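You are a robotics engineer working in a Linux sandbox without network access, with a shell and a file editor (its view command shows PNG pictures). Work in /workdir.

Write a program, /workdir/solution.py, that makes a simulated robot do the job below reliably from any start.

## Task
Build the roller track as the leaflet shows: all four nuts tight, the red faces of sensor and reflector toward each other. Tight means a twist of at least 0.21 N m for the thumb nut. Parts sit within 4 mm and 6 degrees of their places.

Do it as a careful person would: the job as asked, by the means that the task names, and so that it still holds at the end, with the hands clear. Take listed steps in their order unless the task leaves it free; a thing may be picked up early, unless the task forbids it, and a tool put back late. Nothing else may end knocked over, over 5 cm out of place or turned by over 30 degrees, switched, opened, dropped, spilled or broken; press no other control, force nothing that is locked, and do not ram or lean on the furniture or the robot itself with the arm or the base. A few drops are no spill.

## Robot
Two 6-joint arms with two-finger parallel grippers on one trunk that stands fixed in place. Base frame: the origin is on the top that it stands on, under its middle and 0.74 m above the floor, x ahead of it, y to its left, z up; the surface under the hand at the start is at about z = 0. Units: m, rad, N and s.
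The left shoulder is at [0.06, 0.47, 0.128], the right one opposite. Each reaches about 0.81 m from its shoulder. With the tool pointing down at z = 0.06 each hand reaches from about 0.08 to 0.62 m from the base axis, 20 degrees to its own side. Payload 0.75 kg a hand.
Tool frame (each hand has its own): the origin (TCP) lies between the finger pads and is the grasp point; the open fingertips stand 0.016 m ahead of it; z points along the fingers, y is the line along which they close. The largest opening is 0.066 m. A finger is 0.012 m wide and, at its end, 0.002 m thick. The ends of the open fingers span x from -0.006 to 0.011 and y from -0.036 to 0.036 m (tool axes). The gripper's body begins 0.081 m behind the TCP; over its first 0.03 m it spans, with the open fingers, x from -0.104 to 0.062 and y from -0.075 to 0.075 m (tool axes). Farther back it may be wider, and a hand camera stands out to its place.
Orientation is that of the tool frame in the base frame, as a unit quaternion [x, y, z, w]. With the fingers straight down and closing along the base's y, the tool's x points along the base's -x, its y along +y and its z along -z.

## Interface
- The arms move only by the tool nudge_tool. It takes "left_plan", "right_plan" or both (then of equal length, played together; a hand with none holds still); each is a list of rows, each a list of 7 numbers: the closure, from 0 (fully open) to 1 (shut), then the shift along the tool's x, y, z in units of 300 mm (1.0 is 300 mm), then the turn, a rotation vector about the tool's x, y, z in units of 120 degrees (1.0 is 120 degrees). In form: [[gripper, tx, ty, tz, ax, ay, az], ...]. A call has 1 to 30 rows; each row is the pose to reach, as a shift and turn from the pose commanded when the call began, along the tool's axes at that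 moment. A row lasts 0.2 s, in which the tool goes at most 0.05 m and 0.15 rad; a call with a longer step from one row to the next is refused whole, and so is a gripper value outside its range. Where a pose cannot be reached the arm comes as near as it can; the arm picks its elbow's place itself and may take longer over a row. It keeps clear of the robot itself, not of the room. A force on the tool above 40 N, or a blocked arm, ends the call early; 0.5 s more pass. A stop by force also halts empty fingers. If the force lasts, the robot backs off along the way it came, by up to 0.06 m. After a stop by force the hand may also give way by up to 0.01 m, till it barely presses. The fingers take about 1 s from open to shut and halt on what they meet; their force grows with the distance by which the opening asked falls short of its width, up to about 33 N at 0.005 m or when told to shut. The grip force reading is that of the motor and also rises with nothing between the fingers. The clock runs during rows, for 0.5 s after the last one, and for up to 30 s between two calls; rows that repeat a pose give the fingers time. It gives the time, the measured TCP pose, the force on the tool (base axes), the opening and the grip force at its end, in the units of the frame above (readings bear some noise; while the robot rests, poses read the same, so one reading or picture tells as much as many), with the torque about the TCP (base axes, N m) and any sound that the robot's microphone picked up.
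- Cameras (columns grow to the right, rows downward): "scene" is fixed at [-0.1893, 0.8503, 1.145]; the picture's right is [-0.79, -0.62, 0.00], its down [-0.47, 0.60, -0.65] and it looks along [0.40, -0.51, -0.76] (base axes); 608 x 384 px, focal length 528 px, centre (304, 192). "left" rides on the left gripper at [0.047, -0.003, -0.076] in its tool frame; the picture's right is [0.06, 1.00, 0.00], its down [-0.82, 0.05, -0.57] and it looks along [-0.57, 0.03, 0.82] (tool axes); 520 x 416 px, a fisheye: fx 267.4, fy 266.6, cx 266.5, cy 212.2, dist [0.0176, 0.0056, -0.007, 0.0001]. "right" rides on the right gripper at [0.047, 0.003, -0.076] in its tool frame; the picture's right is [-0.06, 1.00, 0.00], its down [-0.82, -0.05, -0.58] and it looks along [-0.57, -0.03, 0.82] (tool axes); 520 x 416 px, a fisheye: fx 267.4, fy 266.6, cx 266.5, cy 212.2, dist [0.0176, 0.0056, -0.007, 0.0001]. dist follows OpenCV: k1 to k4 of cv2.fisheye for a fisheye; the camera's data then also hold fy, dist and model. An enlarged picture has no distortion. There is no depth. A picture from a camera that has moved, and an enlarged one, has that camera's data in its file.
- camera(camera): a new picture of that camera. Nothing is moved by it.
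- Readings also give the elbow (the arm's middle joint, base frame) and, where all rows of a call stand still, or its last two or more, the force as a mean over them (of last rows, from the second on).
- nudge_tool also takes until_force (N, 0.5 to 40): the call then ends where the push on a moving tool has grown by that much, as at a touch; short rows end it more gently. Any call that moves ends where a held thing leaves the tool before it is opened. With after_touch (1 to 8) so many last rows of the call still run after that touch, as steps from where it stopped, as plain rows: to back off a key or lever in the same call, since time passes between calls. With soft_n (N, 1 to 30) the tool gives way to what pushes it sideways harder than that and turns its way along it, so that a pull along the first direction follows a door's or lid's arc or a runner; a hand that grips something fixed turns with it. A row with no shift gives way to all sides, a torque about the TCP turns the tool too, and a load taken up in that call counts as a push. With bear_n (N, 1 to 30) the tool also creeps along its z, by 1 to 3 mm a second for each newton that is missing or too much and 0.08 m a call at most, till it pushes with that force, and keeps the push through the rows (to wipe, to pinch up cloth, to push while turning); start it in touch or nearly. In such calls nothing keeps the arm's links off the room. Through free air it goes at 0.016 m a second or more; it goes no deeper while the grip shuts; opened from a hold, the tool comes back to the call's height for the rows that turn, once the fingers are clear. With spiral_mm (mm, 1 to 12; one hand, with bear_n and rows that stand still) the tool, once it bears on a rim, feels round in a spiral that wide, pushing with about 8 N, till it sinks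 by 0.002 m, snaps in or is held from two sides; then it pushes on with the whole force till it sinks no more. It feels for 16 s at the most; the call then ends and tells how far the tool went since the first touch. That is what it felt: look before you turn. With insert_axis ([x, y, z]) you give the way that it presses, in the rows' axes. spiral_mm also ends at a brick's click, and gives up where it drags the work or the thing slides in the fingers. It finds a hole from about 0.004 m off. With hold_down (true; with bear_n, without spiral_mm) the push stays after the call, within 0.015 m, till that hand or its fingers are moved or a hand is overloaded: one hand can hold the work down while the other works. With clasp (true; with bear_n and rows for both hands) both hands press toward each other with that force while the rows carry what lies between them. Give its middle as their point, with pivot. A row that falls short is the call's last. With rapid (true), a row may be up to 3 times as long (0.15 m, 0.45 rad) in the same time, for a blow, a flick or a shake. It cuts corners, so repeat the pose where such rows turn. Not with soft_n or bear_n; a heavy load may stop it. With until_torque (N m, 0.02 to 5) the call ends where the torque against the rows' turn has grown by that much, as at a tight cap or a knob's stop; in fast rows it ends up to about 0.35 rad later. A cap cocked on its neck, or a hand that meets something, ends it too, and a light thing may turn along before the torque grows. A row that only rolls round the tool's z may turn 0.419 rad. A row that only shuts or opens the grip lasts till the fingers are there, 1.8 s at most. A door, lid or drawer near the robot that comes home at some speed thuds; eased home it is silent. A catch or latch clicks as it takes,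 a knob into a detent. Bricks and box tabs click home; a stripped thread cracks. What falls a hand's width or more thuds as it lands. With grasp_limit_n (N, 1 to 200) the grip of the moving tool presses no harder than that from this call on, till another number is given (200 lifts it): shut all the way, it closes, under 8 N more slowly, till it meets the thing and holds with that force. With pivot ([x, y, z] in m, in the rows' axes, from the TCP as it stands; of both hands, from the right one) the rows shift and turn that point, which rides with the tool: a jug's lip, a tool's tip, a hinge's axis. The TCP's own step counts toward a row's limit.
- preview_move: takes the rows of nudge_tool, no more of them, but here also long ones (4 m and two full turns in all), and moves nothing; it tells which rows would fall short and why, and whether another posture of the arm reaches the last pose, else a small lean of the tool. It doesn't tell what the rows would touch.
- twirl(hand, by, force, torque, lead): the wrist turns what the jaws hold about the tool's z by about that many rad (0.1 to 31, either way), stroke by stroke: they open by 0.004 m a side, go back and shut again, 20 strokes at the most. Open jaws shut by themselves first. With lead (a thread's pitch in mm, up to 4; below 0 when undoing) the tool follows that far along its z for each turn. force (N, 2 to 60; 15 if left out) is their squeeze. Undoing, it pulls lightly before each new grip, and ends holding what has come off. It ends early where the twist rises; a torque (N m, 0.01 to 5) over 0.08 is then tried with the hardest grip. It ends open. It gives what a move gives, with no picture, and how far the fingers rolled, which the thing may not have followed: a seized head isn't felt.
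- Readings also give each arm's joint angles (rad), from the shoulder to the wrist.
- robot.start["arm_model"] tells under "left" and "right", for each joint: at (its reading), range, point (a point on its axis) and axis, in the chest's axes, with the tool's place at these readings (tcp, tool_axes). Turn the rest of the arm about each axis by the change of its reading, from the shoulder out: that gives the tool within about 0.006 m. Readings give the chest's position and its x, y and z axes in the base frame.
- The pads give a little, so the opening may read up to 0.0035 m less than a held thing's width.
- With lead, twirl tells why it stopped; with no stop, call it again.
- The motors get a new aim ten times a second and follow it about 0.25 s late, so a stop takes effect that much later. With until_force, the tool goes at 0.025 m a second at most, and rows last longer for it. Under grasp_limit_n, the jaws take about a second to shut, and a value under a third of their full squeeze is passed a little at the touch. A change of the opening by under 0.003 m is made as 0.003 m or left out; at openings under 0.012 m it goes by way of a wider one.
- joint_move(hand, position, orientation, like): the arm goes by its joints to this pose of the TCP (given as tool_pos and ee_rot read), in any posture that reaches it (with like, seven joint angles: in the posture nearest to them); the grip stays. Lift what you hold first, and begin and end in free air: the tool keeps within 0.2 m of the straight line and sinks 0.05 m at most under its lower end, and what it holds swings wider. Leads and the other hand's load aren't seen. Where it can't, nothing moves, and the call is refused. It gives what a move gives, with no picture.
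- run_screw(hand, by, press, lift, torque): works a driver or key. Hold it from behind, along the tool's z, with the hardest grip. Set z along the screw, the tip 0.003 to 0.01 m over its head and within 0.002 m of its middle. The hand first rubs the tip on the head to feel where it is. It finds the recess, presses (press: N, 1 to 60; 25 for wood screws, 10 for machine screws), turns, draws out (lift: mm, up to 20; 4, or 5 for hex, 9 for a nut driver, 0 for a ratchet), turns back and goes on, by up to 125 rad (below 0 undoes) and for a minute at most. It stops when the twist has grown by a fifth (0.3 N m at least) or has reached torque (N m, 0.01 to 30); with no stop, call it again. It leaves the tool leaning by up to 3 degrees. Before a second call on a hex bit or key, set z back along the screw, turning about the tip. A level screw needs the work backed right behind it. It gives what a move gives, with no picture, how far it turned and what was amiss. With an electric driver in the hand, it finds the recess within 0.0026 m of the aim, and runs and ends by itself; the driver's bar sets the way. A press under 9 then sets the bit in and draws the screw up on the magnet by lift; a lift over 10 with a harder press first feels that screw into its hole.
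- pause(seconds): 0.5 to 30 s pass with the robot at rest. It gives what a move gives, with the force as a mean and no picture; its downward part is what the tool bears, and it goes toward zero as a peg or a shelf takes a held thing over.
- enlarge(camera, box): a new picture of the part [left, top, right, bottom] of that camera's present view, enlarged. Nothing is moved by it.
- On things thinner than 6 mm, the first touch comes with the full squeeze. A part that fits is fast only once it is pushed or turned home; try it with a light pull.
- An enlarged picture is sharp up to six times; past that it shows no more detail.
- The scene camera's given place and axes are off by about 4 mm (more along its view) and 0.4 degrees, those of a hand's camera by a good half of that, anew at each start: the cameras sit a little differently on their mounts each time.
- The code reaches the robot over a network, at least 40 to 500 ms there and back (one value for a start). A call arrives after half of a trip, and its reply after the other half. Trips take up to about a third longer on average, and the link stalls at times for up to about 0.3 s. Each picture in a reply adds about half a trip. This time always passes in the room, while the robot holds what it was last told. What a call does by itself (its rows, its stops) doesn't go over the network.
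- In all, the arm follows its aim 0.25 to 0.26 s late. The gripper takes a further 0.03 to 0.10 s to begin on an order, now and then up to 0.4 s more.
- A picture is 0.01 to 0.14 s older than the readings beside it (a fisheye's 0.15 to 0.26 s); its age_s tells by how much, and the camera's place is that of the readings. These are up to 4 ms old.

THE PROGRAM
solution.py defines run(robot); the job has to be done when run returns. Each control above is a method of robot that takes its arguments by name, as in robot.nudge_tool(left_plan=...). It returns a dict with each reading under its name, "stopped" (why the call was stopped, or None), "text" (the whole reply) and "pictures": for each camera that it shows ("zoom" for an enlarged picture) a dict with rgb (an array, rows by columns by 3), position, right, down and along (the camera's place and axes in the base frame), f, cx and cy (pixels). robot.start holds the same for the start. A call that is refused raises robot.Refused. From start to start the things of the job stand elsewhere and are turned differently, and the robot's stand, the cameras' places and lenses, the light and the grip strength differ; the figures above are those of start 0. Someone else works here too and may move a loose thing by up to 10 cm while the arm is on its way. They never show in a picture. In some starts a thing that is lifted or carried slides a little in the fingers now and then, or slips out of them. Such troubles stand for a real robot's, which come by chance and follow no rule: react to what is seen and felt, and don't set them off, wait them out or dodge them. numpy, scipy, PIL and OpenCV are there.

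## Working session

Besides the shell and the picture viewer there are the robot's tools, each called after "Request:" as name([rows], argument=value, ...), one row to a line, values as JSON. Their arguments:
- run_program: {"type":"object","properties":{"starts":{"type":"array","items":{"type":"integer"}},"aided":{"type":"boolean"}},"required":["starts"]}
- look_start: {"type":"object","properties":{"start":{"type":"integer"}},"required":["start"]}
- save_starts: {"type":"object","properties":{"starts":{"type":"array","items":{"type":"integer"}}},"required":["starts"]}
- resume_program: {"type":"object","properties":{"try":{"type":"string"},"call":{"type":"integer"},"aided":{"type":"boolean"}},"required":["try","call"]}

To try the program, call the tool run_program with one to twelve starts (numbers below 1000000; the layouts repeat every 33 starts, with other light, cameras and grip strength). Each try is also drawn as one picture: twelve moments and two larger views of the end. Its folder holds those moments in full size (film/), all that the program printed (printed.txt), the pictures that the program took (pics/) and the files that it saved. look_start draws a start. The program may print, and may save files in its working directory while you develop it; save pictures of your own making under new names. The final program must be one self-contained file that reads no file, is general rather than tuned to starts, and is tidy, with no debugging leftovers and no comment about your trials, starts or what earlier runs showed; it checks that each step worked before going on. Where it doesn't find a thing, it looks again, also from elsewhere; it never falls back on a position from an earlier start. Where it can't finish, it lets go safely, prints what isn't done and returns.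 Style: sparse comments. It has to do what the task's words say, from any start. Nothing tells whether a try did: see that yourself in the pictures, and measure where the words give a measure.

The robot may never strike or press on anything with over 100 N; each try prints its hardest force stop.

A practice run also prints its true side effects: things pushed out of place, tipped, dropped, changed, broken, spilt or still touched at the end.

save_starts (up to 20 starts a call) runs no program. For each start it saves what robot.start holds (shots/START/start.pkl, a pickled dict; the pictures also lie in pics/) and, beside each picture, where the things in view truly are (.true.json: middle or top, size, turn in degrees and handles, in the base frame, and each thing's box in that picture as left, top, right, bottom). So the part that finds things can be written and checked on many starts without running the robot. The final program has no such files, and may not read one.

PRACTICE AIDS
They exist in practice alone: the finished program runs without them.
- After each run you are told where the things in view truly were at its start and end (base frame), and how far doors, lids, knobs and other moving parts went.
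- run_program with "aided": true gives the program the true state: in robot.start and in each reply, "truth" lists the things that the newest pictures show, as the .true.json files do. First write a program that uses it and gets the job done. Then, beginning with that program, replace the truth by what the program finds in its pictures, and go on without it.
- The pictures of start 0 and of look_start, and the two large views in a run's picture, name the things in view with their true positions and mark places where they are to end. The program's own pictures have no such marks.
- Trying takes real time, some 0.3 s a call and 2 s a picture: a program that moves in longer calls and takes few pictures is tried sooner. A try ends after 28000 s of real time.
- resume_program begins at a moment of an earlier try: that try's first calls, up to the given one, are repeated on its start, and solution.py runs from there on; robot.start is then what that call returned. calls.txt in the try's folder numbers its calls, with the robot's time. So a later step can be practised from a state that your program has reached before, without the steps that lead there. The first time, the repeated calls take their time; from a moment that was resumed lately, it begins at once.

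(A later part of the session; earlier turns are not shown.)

```bash
cd /workdir && cat src/a_base.py src/b_vision.py
```

```text
"""Builds the roller track: the arms calibrate themselves on the base plate, find the parts and fit them in order."""
import functools
import itertools

import cv2
import numpy as np
from scipy.spatial.transform import Rotation

PI = np.pi
UP = np.array([0.0, 0.0, 1.0])


class Failed(Exception):
    """A step that could not be done."""


# ---------------------------------------------------------------- geometry

def pose(p=(0, 0, 0), R=None):
    T = np.eye(4)
    T[:3, 3] = p
    if R is not None:
        T[:3, :3] = R
    return T


def shift(x=0.0, y=0.0, z=0.0):
    return pose((x, y, z))


def rot_x(a):
    c, s = np.cos(a), np.sin(a)
    return np.array([[1, 0, 0, 0], [0, c, -s, 0], [0, s, c, 0], [0, 0, 0, 1.0]])


def rot_y(a):
    c, s = np.cos(a), np.sin(a)
    return np.array([[c, 0, s, 0], [0, 1, 0, 0], [-s, 0, c, 0], [0, 0, 0, 1.0]])


def rot_z(a):
    c, s = np.cos(a), np.sin(a)
    return np.array([[c, -s, 0, 0], [s, c, 0, 0], [0, 0, 1, 0], [0, 0, 0, 1.0]])


def planar(x, y, z, yaw):
    return shift(x, y, z) @ rot_z(yaw)


def inv(T):
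    R = T[:3, :3].T
    return pose(-R @ T[:3, 3], R)


def apply(T, P):
    return np.asarray(P) @ T[:3, :3].T + T[:3, 3]


def exp6(v):
    return pose(v[:3], cv2.Rodrigues(np.array(v[3:6], float))[0])


def log6(T):
    return np.r_[T[:3, 3], Rotation.from_matrix(T[:3, :3]).as_rotvec()]


def blend(A, B, t):
    return A @ exp6(log6(inv(A) @ B) * t)


def yaw_of(T):
    return np.arctan2(T[1, 0], T[0, 0])


def wrap(a, period=2 * PI):
    return (a + period / 2) % period - period / 2


def norm(v):
    return np.linalg.norm(v, axis=-1)


def unit(v):
    return v / (norm(v)[..., None] + 1e-12)


def lattice(low, high, step):
    return np.array(list(itertools.product(*[np.linspace(a, b, int((b - a) / step) + 2) for a, b in zip(low, high)])))


# -------------------------------------------------------------- kinematics

UPPER, CRANK, FORE, HAND = 0.3, 0.05955, 0.3, 0.1998
Q_LOW = np.array([-3.0, -1.7, 0.76, -2.0, 0.15, -2.95])
Q_HIGH = np.array([3.0, 1.2, 2.95, 2.0, 2.14, 2.95])


def shoulder(side):
    return np.array([0.06, 0.47 * side, 0.128])


def forward(side, q):
    T = pose(shoulder(side)) @ rot_z(-side * q[0]) @ rot_y(q[1]) @ shift(CRANK, 0, UPPER) @ rot_y(q[2])
    return T @ shift(z=FORE) @ rot_z(-side * q[3]) @ rot_y(q[4]) @ rot_z(-side * q[5]) @ shift(z=HAND)


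def inverse(side, T):
    w = T[:3, 3] - T[:3, 2] * HAND - shoulder(side)
    heading, r = np.arctan2(w[1], w[0]), np.hypot(w[0], w[1])
    upper, crank = np.hypot(UPPER, CRANK), np.arctan2(CRANK, UPPER)
    c = (w @ w - upper ** 2 - FORE ** 2) / (2 * upper * FORE)
    if abs(c) > 1:
        return None
    bend = np.arccos(c)
    q1 = np.arctan2(r, w[2]) - np.arctan2(FORE * np.sin(bend), upper + FORE * c) - crank
    M = (rot_z(heading) @ rot_y(q1 + bend + crank)).T @ pose(R=T[:3, :3])
    return np.array([-side * heading, q1, bend + crank, -side * np.arctan2(M[1, 2], M[0, 2]),
                     np.arccos(np.clip(M[2, 2], -1, 1)), -side * np.arctan2(M[2, 1], -M[2, 0])])


def jacobian(f, x, step=1e-5):
    y = f(x)
    return np.array([(f(x + step * e) - y) / step for e in np.eye(len(x))]).T


def friction(q):
    """Middle and half width of the band in which a joint's command may lie while the joint rests."""
    lever = CRANK * np.cos(q[1]) + UPPER * np.sin(q[1]) + FORE * np.sin(q[1] + q[2]) + 0.06 * np.sin(q[1] + q[2] + q[4])
    return (np.array([0, 0.002 - 0.04 * lever, -0.009, 0, 0, 0]),
            np.array([0.003, 0.001 + 0.027 * lever, 0.007, 0.0025, 0.004, 0.003]))


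class Arm:
    """One arm. Its poses are true poses: the readings corrected by the calibrated joint offsets."""

    def __init__(self, robot, name):
        self.robot, self.name = robot, name
        self.side = 1 if name == "left" else -1
        self.offsets = np.zeros(6)
        self.mount = np.zeros(6)
        self.closure = 0.0
        self.held = None
        self.bench = None
        self.read(robot.start)
        self.command = self.q + friction(self.q)[0]

    def read(self, reply):
        self.read_pose = pose(reply[self.name + "_tool_pos"], Rotation.from_quat(reply[self.name + "_ee_rot"]).as_matrix())
        q = np.delete(reply[self.name + "_joint angles"], 2)
        error = lambda x: log6(inv(self.read_pose) @ forward(self.side, x)) * [1, 1, 1, 0.15, 0.15, 0.15]
        J = jacobian(error, q)
        self.q = q - np.linalg.solve(J.T @ J + 0.002 * np.eye(6), J.T @ error(q))
        self.opening = reply[self.name + "_opening"]
        self.force = np.array(reply[self.name + "_contact_force"])

    @property
    def tool(self):
        return forward(self.side, self.q + self.offsets)

    def solve(self, T, margin=0.0):
        q = inverse(self.side, T)
        if q is None:
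            return None
        q = q - self.offsets
        return q if np.all(q > Q_LOW + margin) and np.all(q < Q_HIGH - margin) else None

    def send(self, commands, closures=None, **options):
        """Plays joint commands as rows; steps too long for a row are divided."""
        closures = [self.closure] * len(commands) if closures is None else closures
        rows, last = [], self.command
        for q, closure in zip(commands, closures):
            q = np.clip(q, Q_LOW - 0.05, Q_HIGH + 0.04)
            step = log6(inv(forward(self.side, last)) @ forward(self.side, q))
            n = int(max(norm(step[:3]) / 0.046, norm(step[3:]) / 0.138)) + 1
            rows += [(last + (q - last) * (i + 1) / n, closure) for i in range(n)]
            last = q
        for k in range(0, len(rows), 30):
            start = inv(forward(self.side, self.command))
            plan = [[float(c), *(log6(start @ forward(self.side, q)) / ([0.3] * 3 + [2 * PI / 3] * 3)).tolist()]
                    for q, c in rows[k:k + 30]]
            reply = self.robot.nudge_tool(**{self.name + "_plan": plan}, **options)
            self.command, self.closure = rows[k:k + 30][-1]
            self.read(reply)
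            if reply["stopped"]:
                self.command = self.q
                return reply["stopped"]
        return None

    def follow(self, path, closure=None, free=True, rest=1):
        """Runs through joint targets, leading each joint by its friction. With free, nothing is expected to be touched."""
        middle, band = friction(self.q)
        lead = np.clip((self.command - self.q - middle) / band, -1, 1)
        commands, last, before = [], self.q, self.q
        for q in path:
            turned = np.abs(q - last) > 0.0007
            lead = np.where(turned, np.sign(q - last), lead)
            last = np.where(turned, q, last)
            middle, band = friction(q)
            commands.append(last + middle + lead * band)
        commands += commands[-1:] * rest
        stopped = self.send(commands, None if closure is None else [closure] * len(commands))
        if free and not stopped:
            middle, band = friction(self.q)
            moved = np.abs(self.q - before) > 0.002
            slack = np.clip((self.command - self.q - middle) / band, -1, 1)
            self.command = self.q + middle + band * np.where(moved, lead, slack)
        return stopped

    def line(self, T, step=0.03, start=None):
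        """Joint targets along the straight way to T, easing in and out."""
        start = self.tool if start is None else start
        way = log6(inv(start) @ T)
        n = int(max(norm(way[:3]) / step, norm(way[3:]) / 0.09) * 1.3) + 1
        path = [inverse(self.side, blend(start, T, ease((i + 1) / n))) for i in range(n)]
        if any(q is None for q in path):
            raise Failed("a pose is out of the %s arm's reach" % self.name)
        return [q - self.offsets for q in path]

    def sweep(self, q0, q1):
        """Joint targets from q0 to q1, evenly in the joints."""
        poses = [forward(self.side, q0 + (q1 - q0) * t) for t in np.linspace(0, 1, 5)]
        steps = np.array([log6(inv(a) @ b) for a, b in zip(poses, poses[1:])])
        n = int(4 * max(norm(steps[:, :3]).max() / 0.04, norm(steps[:, 3:]).max() / 0.125) * 1.25) + 1
        return [q0 + (q1 - q0) * ease((i + 1) / n) for i in range(n)]

    def settle(self, T, tolerance=0.0008, tries=4):
        """Corrects the pose in free air until the readings agree with T."""
        for _ in range(tries):
            error = log6(inv(T) @ self.tool)
            if norm(error[:3] * [1, 1, 0.4]) < tolerance and norm(error[3:] * [0.4, 0.4, 1]) < tolerance * 8:
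                break
            short = self.line(T)[-1] - self.q
            middle, band = friction(self.q)
            gap = self.command - self.q - middle
            slack = np.maximum(band * [0.5, 0.7, 0.5, 0.3, 0.3, 0.3] - np.sign(short) * gap, 0)
            change = 0.8 * short + np.sign(short) * slack * (np.abs(short) > 0.0012)
            self.send([self.command + change * k for k in (0.6, 0.9, 1)])
            self.anchor()

    def anchor(self):
        """In free air the command lies within the friction band: this keeps its estimate from drifting."""
        middle, band = friction(self.q)
        self.command = self.q + middle + np.clip(self.command - self.q - middle, -band, band)


def ease(t):
    """Progress that speeds up in the first fifth of the time and slows down in the last."""
    if t < 0.2:
        return t * t / 0.32
    return 1 - (1 - t) ** 2 / 0.32 if t > 0.8 else (t - 0.1) / 0.8

# ------------------------------------------------------------------ vision

def ramp(v, low, high):
    return np.clip((v - low) / (high - low), 0, 1)


def bench_colour(pictures):
    """The colour of the green bench top in a camera; all other colours are judged against it."""
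    c = np.concatenate([cv2.blur(p[:200, 60:-60].astype(np.float32), (5, 5))[::3, ::3].reshape(-1, 3) for p in pictures]) + 2
    red, blue = np.log(c[:, 0] / c[:, 1]), np.log(c[:, 2] / c[:, 1])
    green = -(red + blue) / 2
    plain = (np.abs(red - blue) < 0.35) & (green < 0.42) & (c[:, 1] > 0.55 * np.percentile(c[:, 1], 85))
    pick = plain & (np.abs(green - np.percentile(green[plain], 75)) < 0.03)
    return np.median(c[pick], axis=0)


def tones(c):
    """Redness, blueness and lightness of colours that are given relative to the bench top."""
    c = np.log(c + 0.04)
    return c[..., 0] - c[..., 1], c[..., 2] - c[..., 1], c.mean(-1)


COLOURS = {
    "bench": lambda r, b, light: ramp(np.hypot(r, b), 0.075, 0.035) * ramp(light, -1.2, -0.8),
    "greenish": lambda r, b, light: ramp(np.hypot(r, b), 0.17, 0.07) * ramp(light, -1.0, -0.6),
    "plate": lambda r, b, light: ramp(np.hypot(r - 0.02, b - 0.135), 0.075, 0.04),
    "grey": lambda r, b, light: ramp(np.hypot(r - 0.105, b - 0.09), 0.09, 0.05),
    "white": lambda r, b, light: COLOURS["grey"](r, b, light) * ramp(light, -0.3, 0.0),
    "steel": lambda r, b, light: COLOURS["grey"](r, b, light) * ramp(light, -0.55, 0.1),
    "black": lambda r, b, light: COLOURS["grey"](r, b, light) * ramp(light, -0.15, -0.35),
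    "yellow": lambda r, b, light: ramp(b, -0.2, -0.35) * ramp(r, 0.34, 0.27),
    "orange": lambda r, b, light: ramp(r, 0.3, 0.42) * ramp(b, -0.06, -0.16),
    "red": lambda r, b, light: ramp(r, 0.3, 0.45) * ramp(b, -0.16, -0.06),
    "warm": lambda r, b, light: ramp(r, 0.15, 0.4),
    "blue": lambda r, b, light: ramp(b - r, 0.22, 0.38),
    "any": lambda r, b, light: np.ones_like(r)}


def colour(kind, c):
    """How well colours relative to the bench top fit a class, from 0 to 1."""
    return COLOURS[kind](*tones(c))


class View:
    """A picture of a hand camera. Its pose follows the arm's calibration."""

    def __init__(self, arm, picture):
        self.arm, self.q, self.opening = arm, arm.q, arm.opening
        self.rgb = picture["rgb"]
        self.image = cv2.GaussianBlur(self.rgb.astype(np.float32), (0, 0), 0.7)
        self.focal = np.array([picture["f"], picture.get("fy", picture["f"])])
        self.centre = np.array([picture["cx"], picture["cy"]]) - 0.5
        self.dist = picture.get("dist")
        axes = Rotation.from_matrix(np.array([picture[k] for k in ("right", "down", "along")]).T).as_matrix()
        self.on_tool = inv(forward(arm.side, arm.q)) @ pose(picture["position"], axes)
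        self.update()

    def placed(self, offsets, mount):
        return forward(self.arm.side, self.q + offsets) @ self.on_tool @ exp6(mount)

    def update(self):
        self.tool = forward(self.arm.side, self.q + self.arm.offsets)
        self.T = self.placed(self.arm.offsets, self.arm.mount)
        self.free = np.zeros(self.rgb.shape[:2], np.uint8)
        cv2.circle(self.free, tuple(int(c) for c in self.centre), int(self.focal[0]), 255, -1)
        for finger in fingers(self.opening):
            self.cover(apply(self.tool, finger))

    def project(self, P):
        Q = (P - self.T[:3, 3]) @ self.T[:3, :3]
        r = np.hypot(Q[..., 0], Q[..., 1]) + 1e-9
        t = np.minimum(np.arctan2(r, Q[..., 2]), 1.5)
        k, t2 = self.dist, t * t
        scale = t * (1 + t2 * (k[0] + t2 * (k[1] + t2 * (k[2] + t2 * k[3])))) / r
        return Q[..., :2] * scale[..., None] * self.focal + self.centre

    def cover(self, outline, margin=3):
        """Marks a closed outline in space as hiding what lies behind it."""
        dense = np.concatenate([np.linspace(a, b, 8) for a, b in zip(outline, np.roll(outline, -1, 0))])
        pixels = [np.round(self.project(dense)).astype(np.int32)]
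        cv2.fillPoly(self.free, pixels, 0)
        cv2.polylines(self.free, pixels, True, 0, 2 * margin)

    def lookup(self, image, uv):
        flat = uv.reshape(-1, 2).astype(np.float32)
        count = len(flat)
        grid = np.pad(flat, ((0, -count % 256 or 256 * (count == 0)), (0, 0))).reshape(-1, 256, 2)
        values = cv2.remap(image, grid, None, cv2.INTER_LINEAR)
        return values.reshape(-1, *image.shape[2:])[:count].reshape(*uv.shape[:-1], *image.shape[2:])

    def colours(self, uv):
        """Colours relative to the bench top. What is overexposed counts as white, whatever the camera's colour cast."""
        raw = self.lookup(self.image, uv)
        c, clipped = raw / self.arm.bench, ramp(raw.min(-1, keepdims=True), 235, 252)
        return c + clipped * (c.max(-1, keepdims=True) * np.float32([1, 0.9, 0.985]) - c)

    def sees(self, uv):
        return self.lookup(self.free, uv) > 250


def fingers(opening):
    """Outlines of the fingers in the tool frame, as the hand's camera sees them."""
    shape = np.array([[-0.001, 0, 0.016], [0.009, 0, 0.016], [0.009, 0.002, 0.016], [0.017, 0.022, -0.028], [0.027, 0.026, -0.04],
                      [0.027, 0.03, -0.06], [0.03, 0.06, -0.075], [-0.02, 0.03, -0.08], [-0.028, 0.007, -0.06], [-0.029, 0.0055, -0.043]])
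    return [(shape + [0, opening / 2, 0]) * [1, s, 1] for s in (1, -1)]


class Edges:
    """Points on the edges of a thing, with their directions and the colours to be seen inside and outside."""

    def __init__(self):
        self.parts = []

    def add(self, points, along, outward, inside, outside="any"):
        points = np.atleast_2d(points)
        self.parts.append((points, np.broadcast_to(along, points.shape), np.broadcast_to(outward, points.shape), inside, outside))

    def line(self, a, b, outward, inside, outside="any", step=0.004):
        a, b = np.asarray(a, float), np.asarray(b, float)
        n = max(1, int(norm(b - a) / step))
        self.add(a + (b - a) * ((np.arange(n) + 0.5) / n)[:, None], unit(b - a), outward, inside, outside)

    def polygon(self, corners, z, inside, outside="any", step=0.004):
        corners = np.c_[corners, np.full(len(corners), z)]
        for a, b in zip(corners, np.roll(corners, -1, 0)):
            self.line(a, b, np.cross(unit(b - a), UP), inside, outside, step)

    def box(self, eye, low, high, inside, outside="any", step=0.004, rounding=0.0003):
        """The silhouette of a box with rounded edges as seen from eye."""
        ends = np.array([np.add(low, rounding), np.subtract(high, rounding)])
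        for i, j, k in ((0, 1, 2), (1, 2, 0), (2, 0, 1)):
            for m, n in itertools.product((0, 1), repeat=2):
                if ((eye[j] - ends[m, j]) * (2 * m - 1) > 0) != ((eye[k] - ends[n, k]) * (2 * n - 1) > 0):
                    line = ends.copy()
                    line[:, j], line[:, k] = ends[m, j], ends[n, k]
                    outward = unit(np.cross(line[1] - line[0], eye - line[0]))
                    outward *= np.sign(outward[j] * (2 * m - 1) + outward[k] * (2 * n - 1))
                    self.line(*(line + rounding * outward), outward, inside, outside, step)

    def rod(self, eye, a, b, radius, inside, outside="any", step=0.004):
        """The two long silhouettes of a cylinder."""
        along = unit(b - a)
        toward = eye - a - along * ((eye - a) @ along)
        lean = min(radius / norm(toward), 1.0)
        for s in (1, -1):
            outward = unit(toward) * lean + s * np.cross(along, unit(toward)) * np.sqrt(1 - lean ** 2)
            self.line(a + radius * outward, b + radius * outward, outward, inside, outside, step)

    def hole(self, centre, radius, count=10):
        a = np.arange(count) * 2 * PI / count
        outward = np.c_[np.cos(a), np.sin(a), 0 * a]
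        self.add(centre + radius * outward, np.cross(UP, outward), outward, "dark")

    def arrays(self):
        points, along, outward = (np.concatenate([p[i] for p in self.parts]) for i in range(3))
        cues = np.concatenate([[p[3] + " " + p[4]] * len(p[0]) for p in self.parts])
        return points, along, outward, cues


def hidden(eye, points, boxes):
    """Which points lie behind one of the boxes (pose, low corner, high corner), seen from eye."""
    behind = np.zeros(len(points), bool)
    for T, low, high in boxes:
        back = inv(T)
        start = apply(back, eye)
        way = apply(back, points) - start
        way[np.abs(way) < 1e-9] = 1e-9
        a, b = (low - start) / way, (high - start) / way
        enter, leave = np.minimum(a, b).max(1), np.maximum(a, b).min(1)
        behind |= (enter < leave) & (enter > 0) & (enter < 0.995)
    return behind


def trace(view, edges, T, reach, boxes=()):
    """Searches across each visible model edge. Gives points, pixels found, normals and their quality."""
    points, along, outward, cues = edges(apply(inv(T), view.T[:3, 3])).arrays()
    uv = view.project(apply(T, points))
    keep = view.sees(uv)
    keep[keep] = ~hidden(view.T[:3, 3], apply(T, points[keep]), boxes)
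    points, along, outward, cues, uv = points[keep], along[keep], outward[keep], cues[keep], uv[keep]
    tangent = unit(view.project(apply(T, points + along * 1e-4)) - uv)
    normal = tangent[:, ::-1] * [1, -1]
    normal *= np.where(((view.project(apply(T, points + outward * 1e-4)) - uv) * normal).sum(1) < 0, -1, 1)[:, None]
    step, pad = 0.5, 5
    s = np.arange(-int(reach / step) - pad, int(reach / step) + pad + 1) * step
    line = uv[:, None] + s[:, None] * normal[:, None]
    c = sum(view.colours(line + k * tangent[:, None]) for k in (-1.2, 0, 1.2)) / 3
    change = norm(c[:, pad + 2:2 - pad] - c[:, pad - 2:-2 - pad])
    fits = np.zeros_like(change)
    for cue in np.unique(cues):
        inside, outside = cue.split()
        rows = cues == cue
        inner, outer = c[rows, :-2 * pad], c[rows, 2 * pad:]
        if inside == "light":
            fits[rows] = ramp(tones(inner)[2] - tones(outer)[2], 0.05, 0.25)
        elif inside == "dark":
            fits[rows] = ramp(tones(outer)[2] - tones(inner)[2], 0.05, 0.25)
        elif inside == "any":
            fits[rows] = ramp(norm(inner - outer) / norm(inner + outer + 0.1), 0.03, 0.1)
        else:
            fits[rows] = np.maximum(colour(inside, inner) - 0.8 * colour(inside, outer), 0)
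        fits[rows] *= colour(outside, outer)
    peak = np.zeros_like(change, bool)
    peak[:, 1:-1] = (change[:, 1:-1] >= change[:, :-2]) & (change[:, 1:-1] > change[:, 2:])
    s, line = s[pad:-pad], line[:, pad:-pad]
    quality = fits * peak * view.sees(line) * ramp(change, 0.02, 0.08)
    best = np.clip((quality * np.sqrt(change) * np.exp(-0.7 * (s / reach) ** 2)).argmax(1), 1, len(s) - 2)
    i = np.arange(len(best))
    a, b, d = change[i, best - 1], change[i, best], change[i, best + 1]
    found = s[best] + step * np.clip((a - d) / (2 * np.minimum(a - 2 * b + d, -1e-6)), -1, 1)
    return points, uv + found[:, None] * normal, normal, quality[i, best]


class Fit:
    """The pose that brings a model's edges onto those in the views, starting from a guess with covariance."""

    def __init__(self, views, edges, guess, covariance, reaches=(7, 4, 2.5), boxes=()):
        prior = np.linalg.inv(covariance)
        T = guess
        for reach in reaches:
            found = [(view, *trace(view, edges, T, reach, boxes)) for view in views]
            for _ in range(3):
                misses, rows, qualities = [], [], []
                for view, points, pixels, normal, quality in found:
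                    at = [(view.project(apply(T, points + d)) * normal).sum(1) for d in np.r_[[[0, 0, 0]], np.eye(3) * 1e-5]]
                    slope = (np.array(at[1:]) - at[0]).T / 1e-5
                    misses.append(at[0] - (pixels * normal).sum(1))
                    rows.append(np.c_[slope, np.cross(points, slope)])
                    qualities.append(quality)
                miss, J, quality = np.concatenate(misses), np.concatenate(rows), np.concatenate(qualities)
                weight = quality / (1 + (miss / (0.3 * reach)) ** 2) ** 2 / (0.6 + 0.25 * reach) ** 2
                self.information, self.pull = J.T @ (J * weight[:, None]), J.T @ (miss * weight)
                step = -np.linalg.solve(self.information + prior, self.pull + prior @ log6(inv(guess) @ T))
                self.pull = self.pull + self.information @ step
                T = T @ exp6(step)
        self.T = T
        self.seen = len(miss)
        self.points = np.concatenate([f[1] for f in found])
        self.agree = quality * ramp(np.abs(miss), 2.0, 1.0)
        self.support = self.agree.sum()
        self.score = self.support / max(self.seen, 1)
        self.covariance = np.linalg.inv(self.information + prior)


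def wobble(view, T, distance=0.0003, angle=0.002):
    """The uncertainty of a view's own pose, expressed as a covariance of the pose T."""
    C = inv(T) @ view.T
    A = np.eye(6)
    A[:3, 3:] = np.cross(np.eye(3), C[:3, 3])
    return A @ spread(*[distance] * 3, *[angle] * 3) @ A.T


def spread(*sigmas):
    return np.diag(np.square(sigmas))


class Grid:
    """A raster over the bench; rows run along x and columns along y."""

    def __init__(self, low, high, cell):
        self.low, self.cell = np.array(low), cell
        x, y = np.meshgrid(np.arange(low[0], high[0], cell), np.arange(low[1], high[1], cell), indexing="ij")
        self.xy = np.stack([x, y], -1)

    def at(self, z):
        return np.concatenate([self.xy, np.full(self.xy.shape[:2] + (1,), z)], -1)

    def paint(self, view, z):
        """The view's colours on the level z, and how well it sees each cell."""
        points = self.at(z)
        uv = view.project(points)
        ray = view.T[:3, 3] - points
        steep = ray[..., 2] / norm(ray)
        return view.colours(uv), (view.sees(uv) * ramp(steep, 0.4, 0.9) * (0.3 / norm(ray))).astype(np.float32)

    def share(self, views, z, kind):
        """How much of a colour class the views see on the level z, and how well they see each cell."""
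        total, weights = 0.0, 0.0
        for view in views:
            c, weight = self.paint(view, z)
            total, weights = total + colour(kind, c) * weight, weights + weight
        return total / (weights + 1e-3), weights

    def stencil(self, rectangles, yaw):
        """A kernel that takes the weighted means over rectangles (x0, x1, y0, y1, weight) turned by yaw."""
        n = int(max(np.hypot(max(map(abs, r[:2])), max(map(abs, r[2:4]))) for r in rectangles) / self.cell) + 2
        i, j = np.mgrid[-n:n + 1, -n:n + 1] * self.cell
        x, y = i * np.cos(yaw) + j * np.sin(yaw), j * np.cos(yaw) - i * np.sin(yaw)
        kernel = np.zeros(x.shape)
        for x0, x1, y0, y1, weight in rectangles:
            area = np.clip(np.minimum(x - x0, x1 - x) / self.cell + 0.5, 0, 1) * np.clip(np.minimum(y - y0, y1 - y) / self.cell + 0.5, 0, 1)
            kernel += weight * area / area.sum()
        return kernel.astype(np.float32)

    def match(self, image, rectangles, yaw):
        return cv2.filter2D(image.astype(np.float32), -1, self.stencil(rectangles, yaw), borderType=cv2.BORDER_CONSTANT)

    def peaks(self, scores, yaws, count, least, apart):
        """The best (score, x, y, yaw) in a stack of score maps, one for each yaw."""
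        scores = np.array(scores)
        best, which = scores.max(0), scores.argmax(0)
        found = []
        while len(found) < count:
            at = np.unravel_index(best.argmax(), best.shape)
            if best[at] < least:
                break
            yaw = yaws[which[at]]
            found.append((float(best[at]), *self.xy[at], yaw))
            d = self.xy - self.xy[at]
            best[(np.abs(d @ [np.cos(yaw), np.sin(yaw)]) < apart[0]) & (np.abs(d @ [-np.sin(yaw), np.cos(yaw)]) < apart[1])] = -9
        return found
```

```bash
cd /workdir && cat src/c_calib.py src/d_parts.py src/e_find.py
```

```text
# ------------------------------------------- the base plate and calibration
# Plate frame: origin amid the four studs at bench level, x along the flow, y toward the sensor's side.

PLATE_TOP, STUD_TOP = 0.012, 0.080
PLATE_LOW, PLATE_HIGH = np.array([-0.15, -0.105, 0.0]), np.array([0.225, 0.105, PLATE_TOP])
STUDS = [(x, y) for y in (0.088, -0.088) for x in (-0.125, 0.125)]
LETTERING = [np.array(outline) / 1000 for outline in (
    [(-64.2, 9.2), (-77.5, 9.2), (-77.5, -8.8), (-73.6, -8.8), (-73.6, -2.1), (-64.3, -2.1), (-64.3, 0.8), (-73.6, 0.8), (-73.6, 6.3), (-64.2, 6.3)],
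    [(-61.3, 9.2), (-61.3, -8.8), (-47.8, -8.8), (-47.8, -5.8), (-57.5, -5.8), (-57.5, 9.2)],
    [(-36.6 + 9.3 * np.cos(a), 0.1 + 9.5 * np.sin(a)) for a in np.arange(14) * PI / 7],
    [(-36.6 + 5.4 * np.cos(a), 0.2 - 6.4 * np.sin(a)) for a in np.arange(10) * PI / 5],
    [(-26.2, 9.2), (-21.4, -8.8), (-17, -8.8), (-13.8, 4.6), (-10.6, -8.8), (-6, -8.8), (-1.3, 9.2), (-5.2, 9.2), (-8.2, -4.2), (-11.4, 9.2), (-15.8, 9.2), (-19.2, -4.6), (-22.2, 9.2)],
    [(80, 0), (47.8, 16), (47.8, 4), (7.8, 4), (7.8, -4), (47.8, -4), (47.8, -16)])]


def plate_edges(eye):
    edges = Edges()
    for outline in LETTERING:
        edges.polygon(outline, PLATE_TOP, "light", step=0.005)
    corners = np.array([(-0.1497, -0.1047), (0.2247, -0.1047), (0.2247, 0.1047), (-0.1497, 0.1047)])
    for a, b in zip(corners, np.roll(corners, -1, 0)):
        outward = np.cross(np.r_[unit(b - a), 0], UP)
        z = 0.0006 if (eye[:2] - a) @ outward[:2] > 0 else PLATE_TOP - 0.0005
        edges.line([*a, z], [*b, z], outward, "dark", "greenish", step=0.005)
    return edges


def plate_candidates(view):
    """Rough poses of the plate in a view whose own pose is still uncertain."""
    grid = Grid((0.08, -0.62), (0.62, 0.42), 0.004)
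    c, weight = grid.paint(view, PLATE_TOP)
    seen = weight > 0
    plate, bench, white = (colour(kind, c) * seen for kind in ("plate", "bench", "white"))
    body = [(-0.14, 0.215, -0.095, 0.095, 1.0), (-0.14, 0.215, 0.11, 0.14, -0.2), (-0.14, 0.215, -0.14, -0.11, -0.2),
            (-0.185, -0.155, -0.1, 0.1, -0.2), (0.23, 0.26, -0.1, 0.1, -0.1)]
    mark = [(-0.078, 0.075, -0.009, 0.009, 0.5), (-0.078, 0.075, 0.018, 0.03, -0.25), (-0.078, 0.075, -0.03, -0.018, -0.25)]
    yaws = -PI / 2 + np.radians(np.arange(-15, 16, 3))
    scores = [grid.match(plate - bench, body, a) + grid.match(white, mark, a) for a in yaws]
    return [planar(x, y, 0, yaw) for _, x, y, yaw in grid.peaks(scores, yaws, 3, 0.1, (0.02, 0.02))]


class Calibration:
    """Estimates the plate's pose and both arms' joint offsets and camera mounts from views of the plate."""

    ARM_SIGMA = [0.015, 0.008, 0.008, 0.05, 0.05, 0.05, 0.002, 0.002, 0.0025, 0.003, 0.003, 0.003]

    def __init__(self, arms):
        self.arms = arms
        self.records = []
        self.centre = np.r_[0.34, 0.0, -PI / 2, np.zeros(24)]
        self.sigma = np.r_[0.3, 0.5, 0.3, self.ARM_SIGMA, self.ARM_SIGMA]
        self.x = self.centre.copy()
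        self.covariance = spread(*self.sigma)

    @property
    def plate(self):
        return planar(self.x[0], self.x[1], 0, self.x[2])

    def expected(self, view, x):
        """The plate's pose in the view's camera frame."""
        own = x[3:].reshape(2, 12)[self.arms.index(view.arm)]
        return inv(view.placed(own[:6], own[6:])) @ planar(x[0], x[1], 0, x[2])

    def slopes(self, view):
        back = inv(self.expected(view, self.x))
        return jacobian(lambda x: log6(back @ self.expected(view, x)), self.x)

    def measure(self, view, boxes=()):
        """Fits the plate in a view, searching as widely as the calibration is still uncertain."""
        view.update()
        J = self.slopes(view)
        covariance = J @ self.covariance @ J.T + wobble(view, self.plate)
        if np.trace(covariance[:2, :2]) < 0.004 ** 2:
            fit = Fit([view], plate_edges, self.plate, covariance, (6, 3.5, 2), boxes)
            return fit if fit.support > 40 and fit.score > 0.4 else None
        loose = covariance + spread(0.01, 0.01, 0.002, 0.01, 0.01, 0.03)
        fits = [Fit([view], plate_edges, T, loose, (16, 12, 9, 6, 4, 3), boxes) for T in plate_candidates(view) + [self.plate]]
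        fit = Fit([view], plate_edges, max(fits, key=lambda f: f.support).T, loose, (4, 2.5, 2), boxes)
        lettering = fit.agree[np.all(np.abs(fit.points[:, :2]) < [0.1, 0.03], axis=1)].sum()
        return fit if lettering > 35 and fit.score > 0.45 else None

    def add(self, view, boxes=()):
        fit = self.measure(view, boxes)
        if fit:
            spoil = np.linalg.inv(2 * np.eye(6) + fit.information @ wobble(view, fit.T, 0.0002, 0.0007))
            self.records.append([view, inv(fit.T) @ view.T, spoil @ fit.information, spoil @ fit.pull, None])
            self.solve()
        return fit

    def solve(self):
        for _ in range(3):
            H = np.diag(self.sigma ** -2.0)
            g = H @ (self.x - self.centre)
            for record in self.records:
                if record[4] is None or len(self.records) <= 8:
                    record[4] = self.slopes(record[0])
                view, back, information, pull, J = record
                miss = log6(back @ self.expected(view, self.x))
                trust = 1 / max(1.0, miss @ information @ miss / 15) if len(self.records) > 5 else 1.0
                H += trust * J.T @ information @ J
                g += trust * J.T @ (information @ miss + pull)
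            step = np.linalg.solve(H, g)
            self.x = self.x - step
            if np.abs(step).max() < 0.001:
                break
        self.covariance = np.linalg.inv(H)
        for arm, own in zip(self.arms, self.x[3:].reshape(2, 12)):
            arm.offsets, arm.mount = own[:6], own[6:]


# ---------------------------------------------------------------- the parts
# A part's frame lies in the middle of its underside, x along its length; a red face looks along +y.

SIZES = {"rail": (0.28, 0.018, 0.04), "strip": (0.28, 0.018, 0.016), "roller": (0.188, 0.028, 0.028),
         "brake roller": (0.188, 0.028, 0.028), "nut": (0.032, 0.032, 0.018), "end stop": (0.1, 0.02, 0.062),
         "sensor": (0.034, 0.022, 0.075), "reflector": (0.034, 0.022, 0.075)}
SLOTS = np.arange(-2, 3) * 0.048
ROLLER_RADIUS, ROLLER_BODY, ROLLER_CAP = 0.014, 0.0765, 0.003
TIP = np.array([0.004, 0.0, 0.016])


class Part:
    def __init__(self, kind, T):
        self.kind, self.T = kind, T
        self.size = np.array(SIZES[kind])
        self.low, self.high = self.size * [-0.5, -0.5, 0], self.size * [0.5, 0.5, 1]
        self.round = "roller" in kind
        self.fitted = False
        self.belief = 1.0
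        self.points = np.concatenate([lattice(low, high, 0.014) for _, low, high in self.boxes()])

    @property
    def middle(self):
        return apply(self.T, self.size * [0, 0, 0.5])

    def boxes(self, T=None):
        T = self.T if T is None else T
        if self.round:
            return [(T, np.array([-ROLLER_BODY, -0.014, 0]), np.array([ROLLER_BODY, 0.014, 0.024])),
                    (T, np.array([-0.094, -0.004, 0.01]), np.array([0.094, 0.004, 0.018]))]
        return [(T, self.low, self.high)]

    def overlaps(self, other):
        return distances(apply(self.T, self.points), other.boxes()).min() < -0.004 or norm(self.middle - other.middle) < 0.015

    def edges(self, eye):
        edges = Edges()
        if self.round:
            roller_edges(edges, eye, "orange" if self.kind == "brake roller" else "dark")
        elif self.kind == "nut":
            nut_edges(edges, eye)
        elif self.kind == "rail":
            rail_edges(edges, eye)
        elif self.kind == "strip":
            edges.box(eye, self.low, self.high, "yellow")
            for x in (-0.125, 0.125):
                edges.hole(np.array([x, 0, self.size[2]]), 0.005)
        else:
            paint = {"end stop": "red", "sensor": "blue", "reflector": "any"}[self.kind]
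            edges.box(eye, self.low + [0.0003, 0.0003, 0], self.high - 0.0003, paint, step=0.003, rounding=0.0018)
            corners = np.array([(-1, -1, 1), (1, -1, 1), (1, 1, 1), (-1, 1, 1)]) * (self.high - 0.0008)
            for a, b in zip(corners, np.roll(corners, -1, 0)):
                outward = np.cross(unit(b - a), UP)
                if unit(eye - a) @ outward > 0.1:
                    edges.line(a, b, outward - UP, "light", step=0.004)
        return edges


def roller_edges(edges, eye, paint):
    centre, x = np.array([0, 0, ROLLER_RADIUS]), np.array([1.0, 0, 0])
    body = ROLLER_BODY - ROLLER_CAP
    edges.rod(eye, centre - body * x, centre + body * x, ROLLER_RADIUS, paint, step=0.012 if paint == "dark" else 0.005)
    facing = np.arctan2(eye[2] - centre[2], eye[1]) + np.linspace(-0.6, 0.6, 9)
    outward = np.c_[0 * facing, np.cos(facing), np.sin(facing)]
    for s in (1, -1):
        edges.add(centre + ROLLER_RADIUS * outward + s * body * x, np.cross(x, outward), s * x, "light" if paint == "dark" else paint)
        hidden_length = max(0.0, 0.011 * (ROLLER_BODY - s * eye[0]) / norm(eye[1:] - centre[1:]))
        if hidden_length < 0.011:
            shine = centre + 0.003 * outward[4]
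            edges.rod(eye, shine + s * (ROLLER_BODY + hidden_length + 0.002) * x, shine + s * 0.0925 * x, 0.0016, "light", step=0.0025)
            edges.add(centre + s * 0.0937 * x + 0.0034 * outward[3:6], np.cross(x, outward[3:6]), s * x, "light")


def nut_edges(edges, eye):
    a = np.arange(48) * PI / 24
    outline = (0.0146 + 0.0014 * np.cos(6 * a))[:, None] * np.c_[np.cos(a), np.sin(a), 0 * a]
    along = unit(np.roll(outline, -1, 0) - np.roll(outline, 1, 0))
    outward = np.cross(along, UP)
    sight = unit(eye - outline)
    near, radial = (sight * outward).sum(1) > 0, (sight * unit(outline)).sum(1) > 0
    outline[:, 2] = np.where(near, 0.0005, 0.0168)
    clear = near == radial
    edges.add(outline[clear], along[clear], outward[clear], "dark")
    edges.hole(np.array([0, 0, 0.018]), 0.004, 12)


def rail_edges(edges, eye):
    cuts = np.r_[-0.14, np.add.outer(SLOTS, [-0.0065, 0.0065]).ravel(), 0.14].reshape(-1, 2)
    for a, b in cuts:
        edges.polygon([(a, -0.009), (b, -0.009), (b, 0.009), (a, 0.009)], 0.04, "any")
    if abs(eye[1]) > 0.015:
        s = np.sign(eye[1])
        edges.line((-0.14, 0.009 * s, 0), (0.14, 0.009 * s, 0), (0, s, -1), "any", step=0.008)
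    for x in (-0.125, 0.125):
        edges.hole(np.array([x, 0, 0.04]), 0.005)


# ------------------------------------------------------------ finding parts

# The patches by which a part is spotted from above: colour class, level, half length and half width.
LOOKS = {"strip": [("yellow", 0.016, 0.14, 0.009)], "rail": [("white", 0.04, 0.14, 0.009)],
         "brake roller": [("orange", 0.02, 0.073, 0.014)], "end stop": [("red", 0.062, 0.05, 0.01)],
         "sensor": [("blue", 0.075, 0.017, 0.011)], "reflector": [("white", 0.075, 0.017, 0.011), ("grey", 0.035, 0.017, 0.011)],
         "nut": [("black", 0.014, 0.013, 0.013)],
         "roller": [("steel", 0.037, 0.073, 0.007), ("steel", 0.027, 0.073, 0.007), ("grey", 0.02, 0.075, 0.012)]}
COUNTS = {"strip": 2, "rail": 2, "brake roller": 1, "end stop": 1, "sensor": 1, "reflector": 1, "nut": 4, "roller": 4}


def patch(length, width, gap=0.003, rim=0.006):
    a, b = length + gap, width + gap
    return [(-length, length, -0.8 * width, 0.8 * width, 1.0), (-length, length, b, b + rim, -0.3), (-length, length, -b - rim, -b, -0.3),
            (a, a + rim, -width, width, -0.25), (-a - rim, -a, -width, width, -0.25)]


def best_views(views, part, count):
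    """The views that show a part best: near, whole and from above."""
    points = apply(part.T, part.points)

    def merit(view):
        ray = view.T[:3, 3] - part.middle
        return view.sees(view.project(points)).mean() ** 2 * ramp(ray[2] / norm(ray), 0.2, 0.8) / (norm(ray) + 0.1)
    merits = [merit(view) for view in views]
    return [views[i] for i in np.argsort(merits)[::-1][:count] if merits[i] > 0.25 * max(merits) > 0]


def resting(part, distance, angle):
    """The covariance of a part that lies on something, its place known to about distance and angle."""
    if part.round:
        return spread(distance, distance, 0.0015, 1e-4, 0.02, angle)
    return spread(distance, distance, 0.0005, 0.002, 0.002, angle)


def face_red(part, views):
    """Turns the frame of a sensor or reflector so that its red face looks along +y. False if the views don't tell."""
    x, z = np.meshgrid(np.linspace(-0.01, 0.01, 4), np.linspace(0.02, 0.068, 9))
    evidence = 0.0
    for s in (1, -1):
        face = apply(part.T, np.c_[x.ravel(), np.full(x.size, 0.011 * s), z.ravel()])
        for view in views:
            uv = view.project(face)
            facing = unit(view.T[:3, 3] - part.middle) @ part.T[:3, 1] * s
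            weight = ramp(facing, 0.15, 0.5) * view.sees(uv).mean() ** 2 * ramp(norm(view.T[:3, 3] - part.middle), 0.7, 0.3)
            evidence += s * weight * (ramp(colour("red", view.colours(uv)).mean(), 0.0, 0.12) - 0.25)
    if evidence < 0:
        part.T = part.T @ rot_z(PI)
    return abs(evidence) > 0.15


def distinct(found, others, belief):
    """Those of the parts found that are believed in and overlap no better one, best first."""
    chosen = []
    for part in sorted(found, key=lambda p: -p.belief):
        if part.belief > belief and not any(part.overlaps(other) for other in chosen + others):
            chosen.append(part)
    return chosen


# ----------------------------------------------------------------- the cell

LEAFLET_WIDTH, LEAFLET_DEPTH, LEAFLET_LEAN = 0.42, 0.2, np.radians(20)
CRADLE, NOTCH = np.array([0.115, 0.095]), 0.0205


def distances(points, boxes):
    """The signed distance of each point from each box (pose, low corner, high corner)."""
    T, low, high = (np.array([box[i] for box in boxes]) for i in range(3))
    local = (points[None] - T[:, None, :3, 3]) @ T[:, :3, :3]
    d = np.maximum(low[:, None] - local, local - high[:, None])
    return norm(np.maximum(d, 0)) + np.minimum(d.max(-1), 0)


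def post(T, x, y, radius, top):
    return T @ shift(x, y), np.array([-radius, -radius, 0]), np.array([radius, radius, top])


class Cell:
    """What stands on and around the bench."""

    def __init__(self, plate):
        self.plate = plate
        self.grid = Grid((0.0, plate[1, 3] - 0.8), (0.85, plate[1, 3] + 0.8), 0.003)
        self.floor = np.zeros(self.grid.xy.shape[:2], np.float32)
        self.parts = []
        self.leaflet = self.cradle = None
        self.room = np.ones(self.floor.shape, np.float32)
        self.side, self.wall = plate[1, 3] - 0.62, plate[0, 3] + 0.35

    def find_furniture(self, views):
        grid, (x, y) = self.grid, self.grid.xy.transpose(2, 0, 1)
        self.floor = ramp(grid.share(views, 0.0, "bench")[0], 0.08, 0.35).astype(np.float32)
        flat = np.maximum(self.floor, self.footprint(self.furniture(), 0.004))
        half = LEAFLET_WIDTH / 2
        foot = [(0.003, 0.03, -half, half, -1.0), (0.03, 0.1, -half, half, -0.5), (-0.015, -0.003, -half, half, 0.6),
                (0.0, 0.06, half + 0.003, half + 0.03, 0.2), (0.0, 0.06, -half - 0.03, -half - 0.003, 0.2)]
        yaws = np.radians(np.arange(-12, 12.1, 1.5))
        behind = (np.abs(x - self.plate[0, 3] - 0.2) < 0.1) & (np.abs(y - self.plate[1, 3]) < 0.35)
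        for _, *place in grid.peaks([grid.match(flat, foot, a) * behind for a in yaws], yaws, 1, 0.4, (1, 1)):
            self.leaflet = planar(place[0], place[1], 0, place[2])
        a, b = CRADLE
        frame = [(-a, a, -b, b, -1.0), (-a, a, b, b + 0.015, 0.3), (-a, a, -b - 0.015, -b, 0.3), (a, a + 0.015, -b, b, 0.2), (-a - 0.015, -a, -b, b, 0.2)]
        black = grid.share(views, 0.006, "black")[0]
        yaws = -PI / 2 + np.radians(np.arange(-24, 24.1, 2))
        scores = [grid.match(self.floor, frame, t) * ramp(grid.match(black, frame[:1], t), -0.05, -0.25) for t in yaws]
        for _, *place in grid.peaks(scores, yaws, 1, 0.5, (1, 1)):
            self.cradle = planar(place[0], place[1], 0, place[2])
        self.side = y[0][(self.floor > 0.6).sum(0) > 25].min()
        self.wall = x[:, 0][(self.floor > 0.6).sum(1) > 25].max()

    def footprint(self, boxes, margin):
        """The cells within margin of the boxes, seen from above."""
        mask = np.zeros(self.floor.shape, np.uint8)
        for T, low, high in boxes:
            corners = apply(T, list(itertools.product(*zip(low - margin, high + margin))))
            cv2.fillConvexPoly(mask, cv2.convexHull(np.round((corners[:, :2] - self.grid.low) / self.grid.cell).astype(np.int32)[:, ::-1].copy()), 1)
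        return mask > 0

    def leaflet_boxes(self):
        if self.leaflet is None:
            return []
        half = LEAFLET_WIDTH / 2 + 0.005
        return [(self.leaflet @ rot_y(LEAFLET_LEAN), np.array([-0.003, -half, 0]), np.array([LEAFLET_DEPTH, half, 0.3])),
                (self.leaflet, np.array([-0.003, -half, 0]), np.array([LEAFLET_DEPTH, half, 0.004]))]

    def cradle_boxes(self, rib=0.027):
        if self.cradle is None:
            return []
        a, b = CRADLE
        ribs = [(self.cradle @ shift(y=s * (b - 0.006)), np.array([-a, -0.006, 0]), np.array([a, 0.006, rib])) for s in (1, -1)]
        return [(self.cradle, np.array([-a, -b, 0]), np.array([a, b, 0.006]))] + ribs

    def furniture(self):
        return [(self.plate, PLATE_LOW, PLATE_HIGH)] + self.leaflet_boxes() + self.cradle_boxes()

    def find_clutter(self):
        """Large things that are no part of the job, such as bins, and all that lies off the bench."""
        known = self.footprint(self.furniture() + [box for part in self.parts for box in part.boxes()], 0.014)
        unknown = cv2.morphologyEx(np.uint8((self.floor < 0.5) & ~known), cv2.MORPH_CLOSE, np.ones((4, 4), np.uint8))
        clutter = cv2.morphologyEx(unknown, cv2.MORPH_OPEN, np.ones((21, 21), np.uint8))
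        outside, inside = (cv2.distanceTransform(mask, cv2.DIST_L2, 5) for mask in (1 - clutter, clutter))
        self.room = (outside - inside) * self.grid.cell

    def lay(self, part, T):
        """The pose in which a part lies at the place and yaw of T; a roller may lie across an edge."""
        T = planar(T[0, 3], T[1, 3], 0, yaw_of(T))
        s = np.linspace(-0.093, 0.093, 32)
        points = apply(T, np.c_[s * part.round, 0 * s, 0 * s + 0.001])
        supports = [(self.plate, PLATE_LOW, PLATE_HIGH)] + self.cradle_boxes(NOTCH)
        ground = ((distances(points, supports) < 0) * np.array([[high[2]] for _, _, high in supports])).max(0)
        if not part.round:
            return T @ shift(z=ground[0])
        need = ground + np.where(np.abs(s) < ROLLER_BODY, ROLLER_RADIUS, 0.0035)
        slopes = np.linspace(-0.25, 0.25, 101)
        heights = (need - np.outer(slopes, s)).max(1)
        best = np.argmin(heights + 1e-4 * np.abs(slopes))
        return T @ shift(z=heights[best]) @ rot_y(-np.arctan(slopes[best])) @ shift(z=-ROLLER_RADIUS)

    def detect(self, kind, views, count, mask, others):
        """Up to count parts of a kind within the mask: patches of the right colour whose edges fit the part's shape."""
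        found, boxes = [], [box for part in others for box in part.boxes()]
        for paint, level, length, width in LOOKS[kind]:
            if len(distinct(found, others, 0.55)) >= count:
                break
            yaws = [0.0] if kind == "nut" else np.arange(0, PI, min(0.2, 0.007 / length))
            share = self.grid.share(views, level, paint)[0]
            scores = [self.grid.match(share, patch(length, width), yaw) * mask for yaw in yaws]
            for score, x, y, yaw in self.grid.peaks(scores, yaws, count + 7, 0.15, (1.2 * length, 0.018)):
                part = Part(kind, planar(x, y, 0, yaw))
                sure = distinct(found, others, 0.55)
                starts = [part.T]
                if part.round:
                    starts += [part.T @ shift(d) for d in (-0.014, -0.007, 0.007, 0.014)]
                elif length < 0.02:
                    starts += [part.T @ rot_z(a) for a in (-0.35, 0.35)]
                starts = [self.lay(part, T) for T in starts]
                part.T = starts[0]
                near = best_views(views, part, 4)
                if near and len(sure) < count and not any(part.overlaps(other) for other in sure):
                    prior = resting(part, 0.004, min(0.2, 0.004 / length))
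                    fit = max((Fit(near, part.edges, T, prior, (7, 4, 2.5), boxes) for T in starts), key=lambda f: f.score)
                    part.T, part.belief = fit.T, score ** 0.3 * fit.score ** 0.7
                    found.append(part)
        return distinct(found, others, 0.36)[:count]

    def open_ground(self, others):
        """Where a loose part may lie, from 0 to 1."""
        taken = self.footprint([box for part in others for box in part.boxes()], 0.003)
        flat = np.maximum(self.floor, self.footprint(self.furniture(), 0.0) | taken)
        return ~(taken | self.footprint(self.leaflet_boxes(), 0.0)) * ramp(cv2.blur(flat, (33, 33)), 0.1, 0.55)

    def find_parts(self, views):
        for kind, count in COUNTS.items():
            missing = count - sum(part.kind == kind for part in self.parts)
            if missing:
                self.parts += self.detect(kind, views, missing, self.open_ground(self.parts), self.parts)
```

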